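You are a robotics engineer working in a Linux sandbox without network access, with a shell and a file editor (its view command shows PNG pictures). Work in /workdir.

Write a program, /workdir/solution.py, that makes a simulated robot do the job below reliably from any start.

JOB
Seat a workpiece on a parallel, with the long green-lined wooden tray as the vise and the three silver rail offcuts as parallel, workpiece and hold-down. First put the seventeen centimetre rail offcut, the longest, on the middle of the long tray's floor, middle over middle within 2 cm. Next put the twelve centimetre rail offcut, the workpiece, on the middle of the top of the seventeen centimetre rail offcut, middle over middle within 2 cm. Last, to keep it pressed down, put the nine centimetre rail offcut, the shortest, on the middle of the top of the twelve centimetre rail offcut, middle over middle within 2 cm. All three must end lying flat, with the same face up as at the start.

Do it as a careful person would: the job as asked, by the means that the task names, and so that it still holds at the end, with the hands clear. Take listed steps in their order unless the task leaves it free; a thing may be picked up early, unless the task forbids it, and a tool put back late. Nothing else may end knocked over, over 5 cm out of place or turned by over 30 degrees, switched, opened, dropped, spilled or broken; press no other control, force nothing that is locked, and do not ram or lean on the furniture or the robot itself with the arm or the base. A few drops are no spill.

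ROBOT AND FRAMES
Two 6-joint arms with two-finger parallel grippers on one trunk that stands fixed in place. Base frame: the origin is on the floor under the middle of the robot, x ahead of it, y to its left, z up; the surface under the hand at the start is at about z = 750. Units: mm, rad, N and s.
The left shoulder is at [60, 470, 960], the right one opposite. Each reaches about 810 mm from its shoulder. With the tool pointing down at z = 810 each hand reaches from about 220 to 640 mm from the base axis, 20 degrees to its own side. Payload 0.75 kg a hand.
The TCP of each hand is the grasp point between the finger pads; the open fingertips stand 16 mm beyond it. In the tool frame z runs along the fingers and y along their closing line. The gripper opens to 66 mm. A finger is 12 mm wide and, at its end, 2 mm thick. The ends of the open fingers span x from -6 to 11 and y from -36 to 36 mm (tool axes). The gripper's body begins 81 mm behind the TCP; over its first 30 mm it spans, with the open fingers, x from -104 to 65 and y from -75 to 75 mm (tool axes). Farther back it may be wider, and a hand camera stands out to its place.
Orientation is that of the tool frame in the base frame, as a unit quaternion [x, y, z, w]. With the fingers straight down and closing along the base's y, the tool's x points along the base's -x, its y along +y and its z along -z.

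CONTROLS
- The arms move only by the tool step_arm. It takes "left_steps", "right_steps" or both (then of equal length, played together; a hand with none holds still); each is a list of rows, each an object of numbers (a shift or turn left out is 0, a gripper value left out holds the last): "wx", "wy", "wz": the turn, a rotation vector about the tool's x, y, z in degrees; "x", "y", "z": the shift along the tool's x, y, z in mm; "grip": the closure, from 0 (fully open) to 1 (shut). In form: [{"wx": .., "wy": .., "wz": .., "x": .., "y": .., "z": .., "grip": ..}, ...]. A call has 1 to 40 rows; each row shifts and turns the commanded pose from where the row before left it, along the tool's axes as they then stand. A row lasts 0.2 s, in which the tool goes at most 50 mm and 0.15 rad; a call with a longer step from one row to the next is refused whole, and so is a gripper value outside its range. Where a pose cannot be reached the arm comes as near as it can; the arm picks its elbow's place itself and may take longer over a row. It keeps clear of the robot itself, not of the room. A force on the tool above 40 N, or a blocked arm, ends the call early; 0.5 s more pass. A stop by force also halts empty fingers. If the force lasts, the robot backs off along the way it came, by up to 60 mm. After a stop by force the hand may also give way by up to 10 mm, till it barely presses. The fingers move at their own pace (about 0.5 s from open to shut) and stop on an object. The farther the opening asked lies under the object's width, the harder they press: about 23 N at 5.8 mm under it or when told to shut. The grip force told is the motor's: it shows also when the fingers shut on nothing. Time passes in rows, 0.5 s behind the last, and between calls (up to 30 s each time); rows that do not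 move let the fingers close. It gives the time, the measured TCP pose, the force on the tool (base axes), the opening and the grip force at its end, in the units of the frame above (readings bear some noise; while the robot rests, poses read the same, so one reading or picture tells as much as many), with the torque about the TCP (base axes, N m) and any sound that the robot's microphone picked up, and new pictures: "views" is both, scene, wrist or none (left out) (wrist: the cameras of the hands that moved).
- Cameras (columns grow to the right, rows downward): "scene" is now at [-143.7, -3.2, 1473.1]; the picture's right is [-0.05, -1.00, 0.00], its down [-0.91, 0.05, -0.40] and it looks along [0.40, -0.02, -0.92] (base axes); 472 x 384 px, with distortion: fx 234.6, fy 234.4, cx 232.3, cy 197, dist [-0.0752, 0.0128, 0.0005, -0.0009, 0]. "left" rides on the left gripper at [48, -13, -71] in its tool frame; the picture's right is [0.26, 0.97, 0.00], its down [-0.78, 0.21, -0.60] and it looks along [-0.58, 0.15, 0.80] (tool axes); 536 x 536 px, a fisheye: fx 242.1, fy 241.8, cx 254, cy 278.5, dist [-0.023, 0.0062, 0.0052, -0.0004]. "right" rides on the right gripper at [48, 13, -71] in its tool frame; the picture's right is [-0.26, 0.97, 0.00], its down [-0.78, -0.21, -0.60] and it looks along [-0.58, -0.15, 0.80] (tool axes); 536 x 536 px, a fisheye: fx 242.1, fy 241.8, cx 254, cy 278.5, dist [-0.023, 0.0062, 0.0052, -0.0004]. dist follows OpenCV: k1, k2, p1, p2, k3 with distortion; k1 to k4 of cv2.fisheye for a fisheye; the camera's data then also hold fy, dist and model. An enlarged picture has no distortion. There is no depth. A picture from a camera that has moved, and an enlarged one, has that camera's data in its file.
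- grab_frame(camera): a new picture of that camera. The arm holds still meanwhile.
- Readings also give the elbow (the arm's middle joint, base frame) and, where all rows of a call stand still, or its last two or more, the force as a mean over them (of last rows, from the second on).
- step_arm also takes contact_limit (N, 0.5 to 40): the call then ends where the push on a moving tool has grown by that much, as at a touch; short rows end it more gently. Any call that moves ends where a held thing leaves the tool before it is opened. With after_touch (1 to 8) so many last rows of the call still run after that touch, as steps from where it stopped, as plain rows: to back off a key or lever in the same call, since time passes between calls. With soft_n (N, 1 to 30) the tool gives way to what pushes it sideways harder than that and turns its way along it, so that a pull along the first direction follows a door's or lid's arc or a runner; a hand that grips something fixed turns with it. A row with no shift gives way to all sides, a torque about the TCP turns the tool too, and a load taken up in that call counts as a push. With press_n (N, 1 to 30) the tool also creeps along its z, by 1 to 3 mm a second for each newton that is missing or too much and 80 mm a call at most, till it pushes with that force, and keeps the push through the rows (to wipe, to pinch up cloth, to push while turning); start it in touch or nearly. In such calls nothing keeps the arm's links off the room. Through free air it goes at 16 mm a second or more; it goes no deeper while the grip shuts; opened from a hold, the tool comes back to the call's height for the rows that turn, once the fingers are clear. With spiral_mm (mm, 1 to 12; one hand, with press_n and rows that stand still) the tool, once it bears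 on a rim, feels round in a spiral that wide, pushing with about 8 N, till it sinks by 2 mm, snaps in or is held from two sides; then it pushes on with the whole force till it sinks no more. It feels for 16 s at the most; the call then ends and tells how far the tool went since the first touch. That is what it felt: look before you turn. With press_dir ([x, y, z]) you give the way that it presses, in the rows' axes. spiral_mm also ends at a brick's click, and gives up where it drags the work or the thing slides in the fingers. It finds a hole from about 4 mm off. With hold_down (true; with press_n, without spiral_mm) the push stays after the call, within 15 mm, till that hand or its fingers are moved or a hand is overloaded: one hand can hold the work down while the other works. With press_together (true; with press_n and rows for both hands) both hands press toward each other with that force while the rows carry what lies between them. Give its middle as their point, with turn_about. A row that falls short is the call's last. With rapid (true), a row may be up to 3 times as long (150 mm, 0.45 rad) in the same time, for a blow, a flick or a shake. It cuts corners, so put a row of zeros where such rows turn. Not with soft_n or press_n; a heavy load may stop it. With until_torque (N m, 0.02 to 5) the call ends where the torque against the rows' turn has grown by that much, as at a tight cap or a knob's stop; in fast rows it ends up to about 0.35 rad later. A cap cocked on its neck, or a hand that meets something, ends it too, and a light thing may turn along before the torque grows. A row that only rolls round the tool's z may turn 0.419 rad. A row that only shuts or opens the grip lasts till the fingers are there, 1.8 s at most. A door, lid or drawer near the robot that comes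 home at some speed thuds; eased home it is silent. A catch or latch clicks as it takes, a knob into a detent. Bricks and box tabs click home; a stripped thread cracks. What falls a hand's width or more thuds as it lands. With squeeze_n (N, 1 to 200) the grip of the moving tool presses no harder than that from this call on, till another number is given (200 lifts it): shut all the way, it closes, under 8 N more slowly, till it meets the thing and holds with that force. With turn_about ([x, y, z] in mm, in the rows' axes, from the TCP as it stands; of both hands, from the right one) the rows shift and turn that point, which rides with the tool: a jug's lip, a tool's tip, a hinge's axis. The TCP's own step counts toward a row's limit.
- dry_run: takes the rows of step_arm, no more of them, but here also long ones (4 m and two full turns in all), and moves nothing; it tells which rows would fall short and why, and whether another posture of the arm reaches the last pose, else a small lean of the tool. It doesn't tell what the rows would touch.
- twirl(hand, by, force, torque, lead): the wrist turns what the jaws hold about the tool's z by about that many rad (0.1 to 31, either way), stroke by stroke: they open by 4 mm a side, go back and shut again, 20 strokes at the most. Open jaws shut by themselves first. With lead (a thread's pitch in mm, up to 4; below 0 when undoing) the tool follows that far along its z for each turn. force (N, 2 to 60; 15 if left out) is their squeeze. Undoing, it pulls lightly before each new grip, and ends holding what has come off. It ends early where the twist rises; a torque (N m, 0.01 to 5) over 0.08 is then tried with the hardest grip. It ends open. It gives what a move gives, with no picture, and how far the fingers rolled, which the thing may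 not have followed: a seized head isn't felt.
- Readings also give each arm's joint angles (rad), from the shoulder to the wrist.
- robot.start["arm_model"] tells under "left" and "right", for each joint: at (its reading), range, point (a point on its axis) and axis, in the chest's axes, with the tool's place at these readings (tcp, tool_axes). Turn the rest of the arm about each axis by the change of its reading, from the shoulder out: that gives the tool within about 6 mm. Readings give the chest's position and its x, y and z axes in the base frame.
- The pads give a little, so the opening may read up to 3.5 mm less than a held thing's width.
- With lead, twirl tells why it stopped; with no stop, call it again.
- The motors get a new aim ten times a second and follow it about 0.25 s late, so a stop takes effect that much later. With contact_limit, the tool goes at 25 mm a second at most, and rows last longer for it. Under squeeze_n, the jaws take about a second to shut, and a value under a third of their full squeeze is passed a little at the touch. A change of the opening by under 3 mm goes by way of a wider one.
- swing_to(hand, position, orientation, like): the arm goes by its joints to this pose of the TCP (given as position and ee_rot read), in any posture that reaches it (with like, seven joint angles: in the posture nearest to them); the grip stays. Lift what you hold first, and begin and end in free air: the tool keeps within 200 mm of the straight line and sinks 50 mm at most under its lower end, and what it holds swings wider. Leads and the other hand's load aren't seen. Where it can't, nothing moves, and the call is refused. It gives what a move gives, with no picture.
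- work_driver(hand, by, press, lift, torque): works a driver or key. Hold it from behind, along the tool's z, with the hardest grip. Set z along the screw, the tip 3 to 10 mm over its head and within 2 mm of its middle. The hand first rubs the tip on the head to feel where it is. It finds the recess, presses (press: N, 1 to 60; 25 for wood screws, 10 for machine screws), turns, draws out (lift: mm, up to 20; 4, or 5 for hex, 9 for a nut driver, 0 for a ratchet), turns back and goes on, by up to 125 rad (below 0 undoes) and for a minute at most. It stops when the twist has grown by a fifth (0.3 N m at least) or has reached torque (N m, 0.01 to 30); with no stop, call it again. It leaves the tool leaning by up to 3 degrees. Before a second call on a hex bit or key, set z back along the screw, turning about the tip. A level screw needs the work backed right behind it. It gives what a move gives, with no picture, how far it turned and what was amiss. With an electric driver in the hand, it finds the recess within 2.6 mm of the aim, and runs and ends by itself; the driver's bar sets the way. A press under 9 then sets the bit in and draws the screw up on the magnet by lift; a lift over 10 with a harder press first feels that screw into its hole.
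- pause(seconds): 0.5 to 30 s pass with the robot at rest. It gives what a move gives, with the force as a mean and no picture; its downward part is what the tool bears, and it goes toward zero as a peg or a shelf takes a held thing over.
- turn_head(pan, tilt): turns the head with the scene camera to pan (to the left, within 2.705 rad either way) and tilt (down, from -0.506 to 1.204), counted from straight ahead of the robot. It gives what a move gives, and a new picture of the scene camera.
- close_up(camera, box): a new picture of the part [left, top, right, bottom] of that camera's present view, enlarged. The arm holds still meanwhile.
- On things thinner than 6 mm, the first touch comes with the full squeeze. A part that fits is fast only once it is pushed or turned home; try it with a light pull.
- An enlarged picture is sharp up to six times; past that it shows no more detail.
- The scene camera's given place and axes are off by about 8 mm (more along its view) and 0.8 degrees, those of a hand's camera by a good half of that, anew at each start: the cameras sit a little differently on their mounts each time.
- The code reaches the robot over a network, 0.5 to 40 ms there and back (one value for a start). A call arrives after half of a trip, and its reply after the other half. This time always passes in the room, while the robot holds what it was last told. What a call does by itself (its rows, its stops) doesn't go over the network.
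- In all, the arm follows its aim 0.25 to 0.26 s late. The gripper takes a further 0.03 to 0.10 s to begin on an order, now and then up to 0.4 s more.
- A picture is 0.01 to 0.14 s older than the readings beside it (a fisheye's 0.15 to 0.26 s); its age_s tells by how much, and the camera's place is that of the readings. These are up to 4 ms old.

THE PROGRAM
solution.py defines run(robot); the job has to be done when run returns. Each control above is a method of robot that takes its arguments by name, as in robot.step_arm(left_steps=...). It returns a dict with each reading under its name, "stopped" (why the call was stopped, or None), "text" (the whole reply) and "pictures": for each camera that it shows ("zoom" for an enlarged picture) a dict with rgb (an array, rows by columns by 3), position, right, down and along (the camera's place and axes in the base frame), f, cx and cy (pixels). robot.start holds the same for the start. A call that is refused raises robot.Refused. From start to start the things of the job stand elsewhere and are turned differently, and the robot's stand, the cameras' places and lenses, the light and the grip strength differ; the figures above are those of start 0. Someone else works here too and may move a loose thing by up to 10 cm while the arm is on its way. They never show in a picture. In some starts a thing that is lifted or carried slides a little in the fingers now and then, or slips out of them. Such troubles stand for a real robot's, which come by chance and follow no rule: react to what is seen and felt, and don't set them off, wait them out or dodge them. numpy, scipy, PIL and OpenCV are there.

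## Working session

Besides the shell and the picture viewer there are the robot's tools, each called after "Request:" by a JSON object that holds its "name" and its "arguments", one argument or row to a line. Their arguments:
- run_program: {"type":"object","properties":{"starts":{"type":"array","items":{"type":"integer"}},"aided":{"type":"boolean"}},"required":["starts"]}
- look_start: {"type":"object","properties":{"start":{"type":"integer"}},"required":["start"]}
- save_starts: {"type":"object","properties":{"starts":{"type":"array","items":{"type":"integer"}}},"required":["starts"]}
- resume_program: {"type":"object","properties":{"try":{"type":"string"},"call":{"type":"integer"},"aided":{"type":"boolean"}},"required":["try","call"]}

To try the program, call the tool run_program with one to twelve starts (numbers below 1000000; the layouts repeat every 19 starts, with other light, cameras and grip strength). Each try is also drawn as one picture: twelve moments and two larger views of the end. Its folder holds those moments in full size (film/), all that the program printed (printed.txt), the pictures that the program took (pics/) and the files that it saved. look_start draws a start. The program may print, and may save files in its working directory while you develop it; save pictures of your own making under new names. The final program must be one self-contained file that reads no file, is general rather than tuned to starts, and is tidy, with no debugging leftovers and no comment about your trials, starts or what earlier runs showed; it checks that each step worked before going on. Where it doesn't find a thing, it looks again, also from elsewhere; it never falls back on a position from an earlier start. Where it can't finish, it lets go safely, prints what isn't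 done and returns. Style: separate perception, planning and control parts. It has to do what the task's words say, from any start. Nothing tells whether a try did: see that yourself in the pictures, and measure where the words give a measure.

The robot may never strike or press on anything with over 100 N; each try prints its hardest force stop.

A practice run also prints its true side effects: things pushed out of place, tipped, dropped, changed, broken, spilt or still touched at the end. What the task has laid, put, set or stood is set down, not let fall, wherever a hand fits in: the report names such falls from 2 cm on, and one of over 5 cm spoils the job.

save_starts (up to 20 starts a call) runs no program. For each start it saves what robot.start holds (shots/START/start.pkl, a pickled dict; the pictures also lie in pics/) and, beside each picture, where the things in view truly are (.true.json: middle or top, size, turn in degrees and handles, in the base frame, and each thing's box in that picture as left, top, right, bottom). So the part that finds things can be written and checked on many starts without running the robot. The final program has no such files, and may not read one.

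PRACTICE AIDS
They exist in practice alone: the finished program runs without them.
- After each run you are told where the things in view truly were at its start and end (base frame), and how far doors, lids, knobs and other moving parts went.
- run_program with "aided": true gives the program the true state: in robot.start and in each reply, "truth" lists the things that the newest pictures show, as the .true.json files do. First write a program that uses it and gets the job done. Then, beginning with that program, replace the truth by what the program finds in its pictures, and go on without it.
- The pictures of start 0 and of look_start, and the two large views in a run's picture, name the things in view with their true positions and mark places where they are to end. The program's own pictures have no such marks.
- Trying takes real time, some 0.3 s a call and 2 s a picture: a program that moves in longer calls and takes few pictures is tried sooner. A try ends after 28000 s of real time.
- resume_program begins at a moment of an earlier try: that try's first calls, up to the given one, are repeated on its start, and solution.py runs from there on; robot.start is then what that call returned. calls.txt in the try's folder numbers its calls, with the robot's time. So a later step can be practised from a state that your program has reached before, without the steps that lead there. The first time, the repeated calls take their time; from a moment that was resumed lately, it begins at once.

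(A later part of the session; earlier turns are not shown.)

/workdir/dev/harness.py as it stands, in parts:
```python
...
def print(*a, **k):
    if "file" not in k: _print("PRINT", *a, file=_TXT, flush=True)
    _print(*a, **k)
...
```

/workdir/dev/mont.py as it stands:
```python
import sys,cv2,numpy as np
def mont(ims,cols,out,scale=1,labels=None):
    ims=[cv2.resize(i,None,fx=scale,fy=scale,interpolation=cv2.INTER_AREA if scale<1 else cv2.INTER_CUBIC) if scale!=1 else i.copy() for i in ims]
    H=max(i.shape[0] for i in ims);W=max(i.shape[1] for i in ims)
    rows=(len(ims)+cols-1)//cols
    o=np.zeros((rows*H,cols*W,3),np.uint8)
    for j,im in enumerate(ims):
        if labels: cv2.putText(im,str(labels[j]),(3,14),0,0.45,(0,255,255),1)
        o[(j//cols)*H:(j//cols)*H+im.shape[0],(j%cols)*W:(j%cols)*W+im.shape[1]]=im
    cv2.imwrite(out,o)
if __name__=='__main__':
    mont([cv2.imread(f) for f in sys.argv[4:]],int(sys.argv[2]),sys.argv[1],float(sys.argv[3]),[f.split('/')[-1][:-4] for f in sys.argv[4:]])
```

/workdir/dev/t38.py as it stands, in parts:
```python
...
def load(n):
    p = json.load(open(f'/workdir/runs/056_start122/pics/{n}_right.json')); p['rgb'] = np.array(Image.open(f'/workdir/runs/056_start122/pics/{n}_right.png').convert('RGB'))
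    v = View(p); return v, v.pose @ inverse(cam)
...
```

View /workdir/runs/063_start126/film.png

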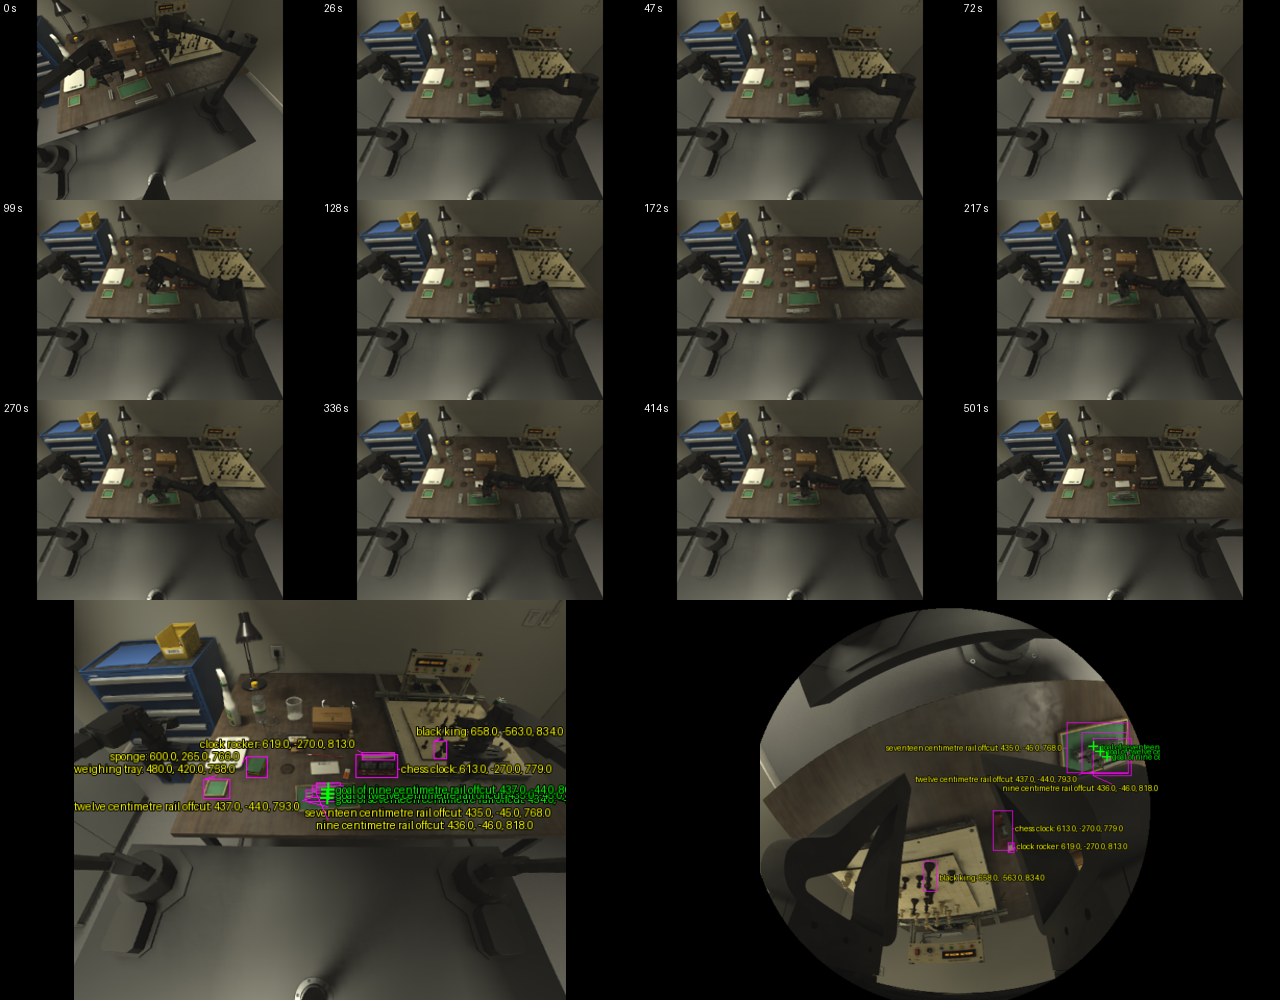

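```bash
cd /workdir; md5sum solution.py dev/final_v16.py; P=runs/063_start126/pics; python dev/mont.py dev/a.png 4 0.7 $(for n in 067 070 073 078 081 088 094 096 099 125 127 130; do echo $P/${n}_right.png; done); sed -n '62,101p' runs/063_start126/calls.txt | tr '\n' ';'; echo; for n in 070 073 078 081 088 094 096 099; do python -c "
import json;p=json.load(open('$P/${n}_right.json'));print('$n',p['position'],p['along'])"; done
```

```text
efed2d61b4e8f126f704a37d61c024a7  solution.py
efed2d61b4e8f126f704a37d61c024a7  dev/final_v16.py
62 110.3 s step_arm;63 111.6 s dry_run;64 113.1 s step_arm;65 113.8 s step_arm;66 117.6 s step_arm;67 119.0 s step_arm;68 120.5 s step_arm;69 121.8 s step_arm;70 122.5 s step_arm;71 124.9 s step_arm;72 126.6 s step_arm;73 127.8 s step_arm;74 129.3 s step_arm;75 130.0 s step_arm;76 134.5 s step_arm;77 135.2 s step_arm;78 137.2 s step_arm;79 137.9 s step_arm;80 139.1 s step_arm;81 140.2 s step_arm;82 141.7 s step_arm;83 142.4 s swing_to;84 146.7 s step_arm;85 148.5 s step_arm;86 149.2 s step_arm;87 151.3 s step_arm;88 152.6 s step_arm;89 153.9 s step_arm;90 155.4 s step_arm;91 157.0 s step_arm;92 158.7 s step_arm;93 160.0 s step_arm;94 160.9 s step_arm;95 162.8 s step_arm;96 164.6 s step_arm;97 166.1 s step_arm;98 172.0 s step_arm;99 172.7 s swing_to;100 176.2 s step_arm;101 177.0 s step_arm;
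070 [284.9, -63.5, 1026.0] [0.4718, 0.4248, -0.7726]
073 [266.9, -19.6, 1057.7] [0.4652, 0.5219, -0.715]
078 [305.3, 57.0, 901.8] [-0.0548, -0.5699, -0.8199]
081 [307.4, 53.6, 868.2] [-0.0418, -0.5738, -0.818]
088 [306.2, 53.1, 840.4] [-0.0454, -0.576, -0.8162]
094 [305.5, 52.7, 881.8] [-0.0456, -0.5823, -0.8116]
096 [429.9, 32.9, 882.3] [-0.048, -0.5792, -0.8138]
099 [429.3, 58.4, 893.3] [-0.0459, -0.5845, -0.8101]
```

View /workdir/dev/a.png

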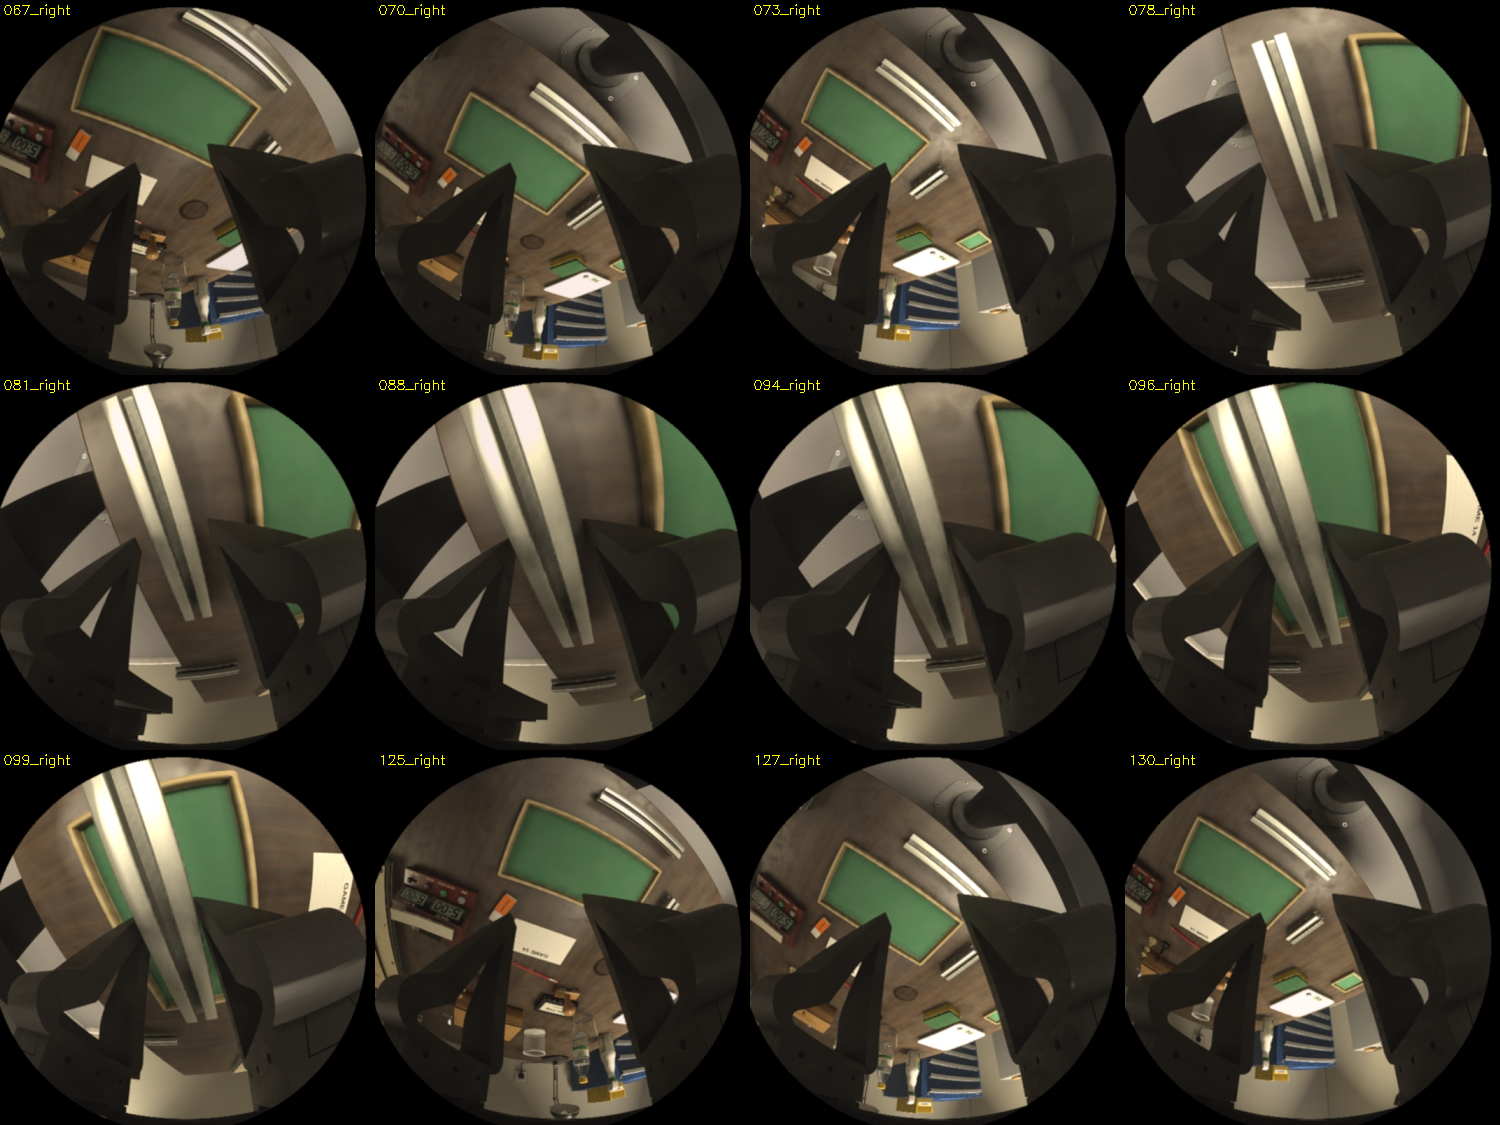

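```bash
cd /workdir; cat > solution.py <<'E'
def run(robot):
    s = robot.start
    print("STOP", s["stopped"], s["right_position"], "F", s["right_wrist_force"], "joints", s["right_joint angles"], "elbow", s["right_elbow"])
    r = robot.step_arm(right_steps=[{}] * 3, views="both")
    print("AFTER", r["right_position"], "F", r["right_wrist_force"], [(t["name"][:4], t["centre"], t.get("tilt")) for t in r["truth"] if "rail" in t["name"]])
E
```

```text
(no output)
```

Request:
{"name": "resume_program", "arguments": {
  "try": "063_start126",
  "call": 80,
  "aided": true
}}

```text
start 126: the program ran to its end; ended at 140 s after 1 calls; force stops 1, the hardest at 40 N; side effects: rail offcut is still touched; picture: runs/065_start126/film.png
truly, at the start (base frame, mm): seventeen centimetre rail offcut middle [290.0, -101.0, 763.0], turned 0.0 degrees; capture tray top [434.0, -44.0, 755.0], turned -175.0 degrees; twelve centimetre rail offcut middle [314.0, -300.0, 763.0], turned -90.0 degrees; nine centimetre rail offcut middle [427.0, 140.0, 763.0], turned -90.0 degrees; capture tray middle [434.0, -44.0, 758.0], turned -175.0 degrees; clock reset button middle [571.0, -287.0, 771.0], slid to -0.0 (shut 0.0, open 3.0); clock minutes button middle [571.0, -209.0, 771.0], slid to -0.0 (shut 0.0, open 3.0); clock rocker middle [619.0, -270.0, 813.0], turned to -6.0 degrees (shut -6.0, open 6.0); eraser middle [565.0, -135.0, 756.0], turned -15.0 degrees; chess clock middle [613.0, -270.0, 779.0], turned -90.0 degrees; battery lid middle [660.0, -270.0, 778.0], turned to -0.0 degrees (shut 0.0, open 88.0); score card middle [610.0, -40.0, 750.0], turned -86.0 degrees
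truly, at the end (base frame, mm): seventeen centimetre rail offcut middle [427.0, -12.0, 798.0], turned 5.0 degrees; capture tray top [434.0, -44.0, 755.0], turned -175.0 degrees; twelve centimetre rail offcut middle [314.0, -300.0, 763.0], turned -90.0 degrees; nine centimetre rail offcut middle [427.0, 140.0, 763.0], turned -90.0 degrees; capture tray middle [434.0, -44.0, 758.0], turned -175.0 degrees; score card middle [610.0, -40.0, 750.0], turned -86.0 degrees; pencil middle [685.0, -40.0, 754.0], turned -96.0 degrees; rubber stamp middle [720.0, 90.0, 789.0], turned -80.0 degrees; chess clock middle [613.0, -270.0, 779.0], turned -90.0 degrees; clock rocker middle [619.0, -270.0, 813.0], turned to -6.0 degrees (shut -6.0, open 6.0); sponge middle [600.0, 265.0, 766.0]; weighing tray middle [480.0, 420.0, 758.0], turned -90.0 degrees; black queen middle [775.0, -120.0, 788.0], turned -90.0 degrees; ink pad lid middle [789.0, 95.0, 769.0], turned to -0.0 degrees (shut 0.0, open 130.0); ink pad middle [789.0, 95.0, 757.0], turned -90.0 degrees; white queen middle [790.0, -170.0, 788.0], turned -90.0 degrees
truly, parts that move: clock reset button slides from 0 (shut) to 3 (open) mm: -0 at the start, -0 to -0 on the way, -0 at the end; clock minutes button slides from 0 (shut) to 3 (open) mm: -0 at the start, -0 to -0 on the way, -0 at the end; clock rocker turns from -6 (shut) to 6 (open) degrees: -6 at the start, -6 to -6 on the way, -6 at the end; battery lid turns from 0 (shut) to 88 (open) degrees: -0 at the start, -0 to -0 on the way, -0 at the end; ink pad lid turns from 0 (shut) to 130 (open) degrees: -0 at the start, -0 to -0 on the way, -0 at the end
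STOP stopped in row 3 (right hand): the force on the tool passed its limit at 40 N (the readings are from after the stop); the commanded pose is now the measured one [422.4, -3.3, 804.1] F [-20.9, -28.2, -0.6] joints [0.923, 1.07, 0.0, 0.663, -0.04, 1.393, 2.395] elbow [235.5, -234.7, 1050.3]
AFTER [422.5, -2.8, 803.8] F [-21.0, -27.9, 0.1] [('seve', [427.0, -12.0, 798.0], 2), ('twel', [314.0, -300.0, 763.0], 0), ('nine', [427.0, 140.0, 763.0], 0)]
```

```bash
cd /workdir; cp dev/final_v16.py solution.py; md5sum solution.py runs/063_start124/solution.py; ls runs | tail -n 1
```

```text
efed2d61b4e8f126f704a37d61c024a7  solution.py
efed2d61b4e8f126f704a37d61c024a7  runs/063_start124/solution.py
065_start126
```

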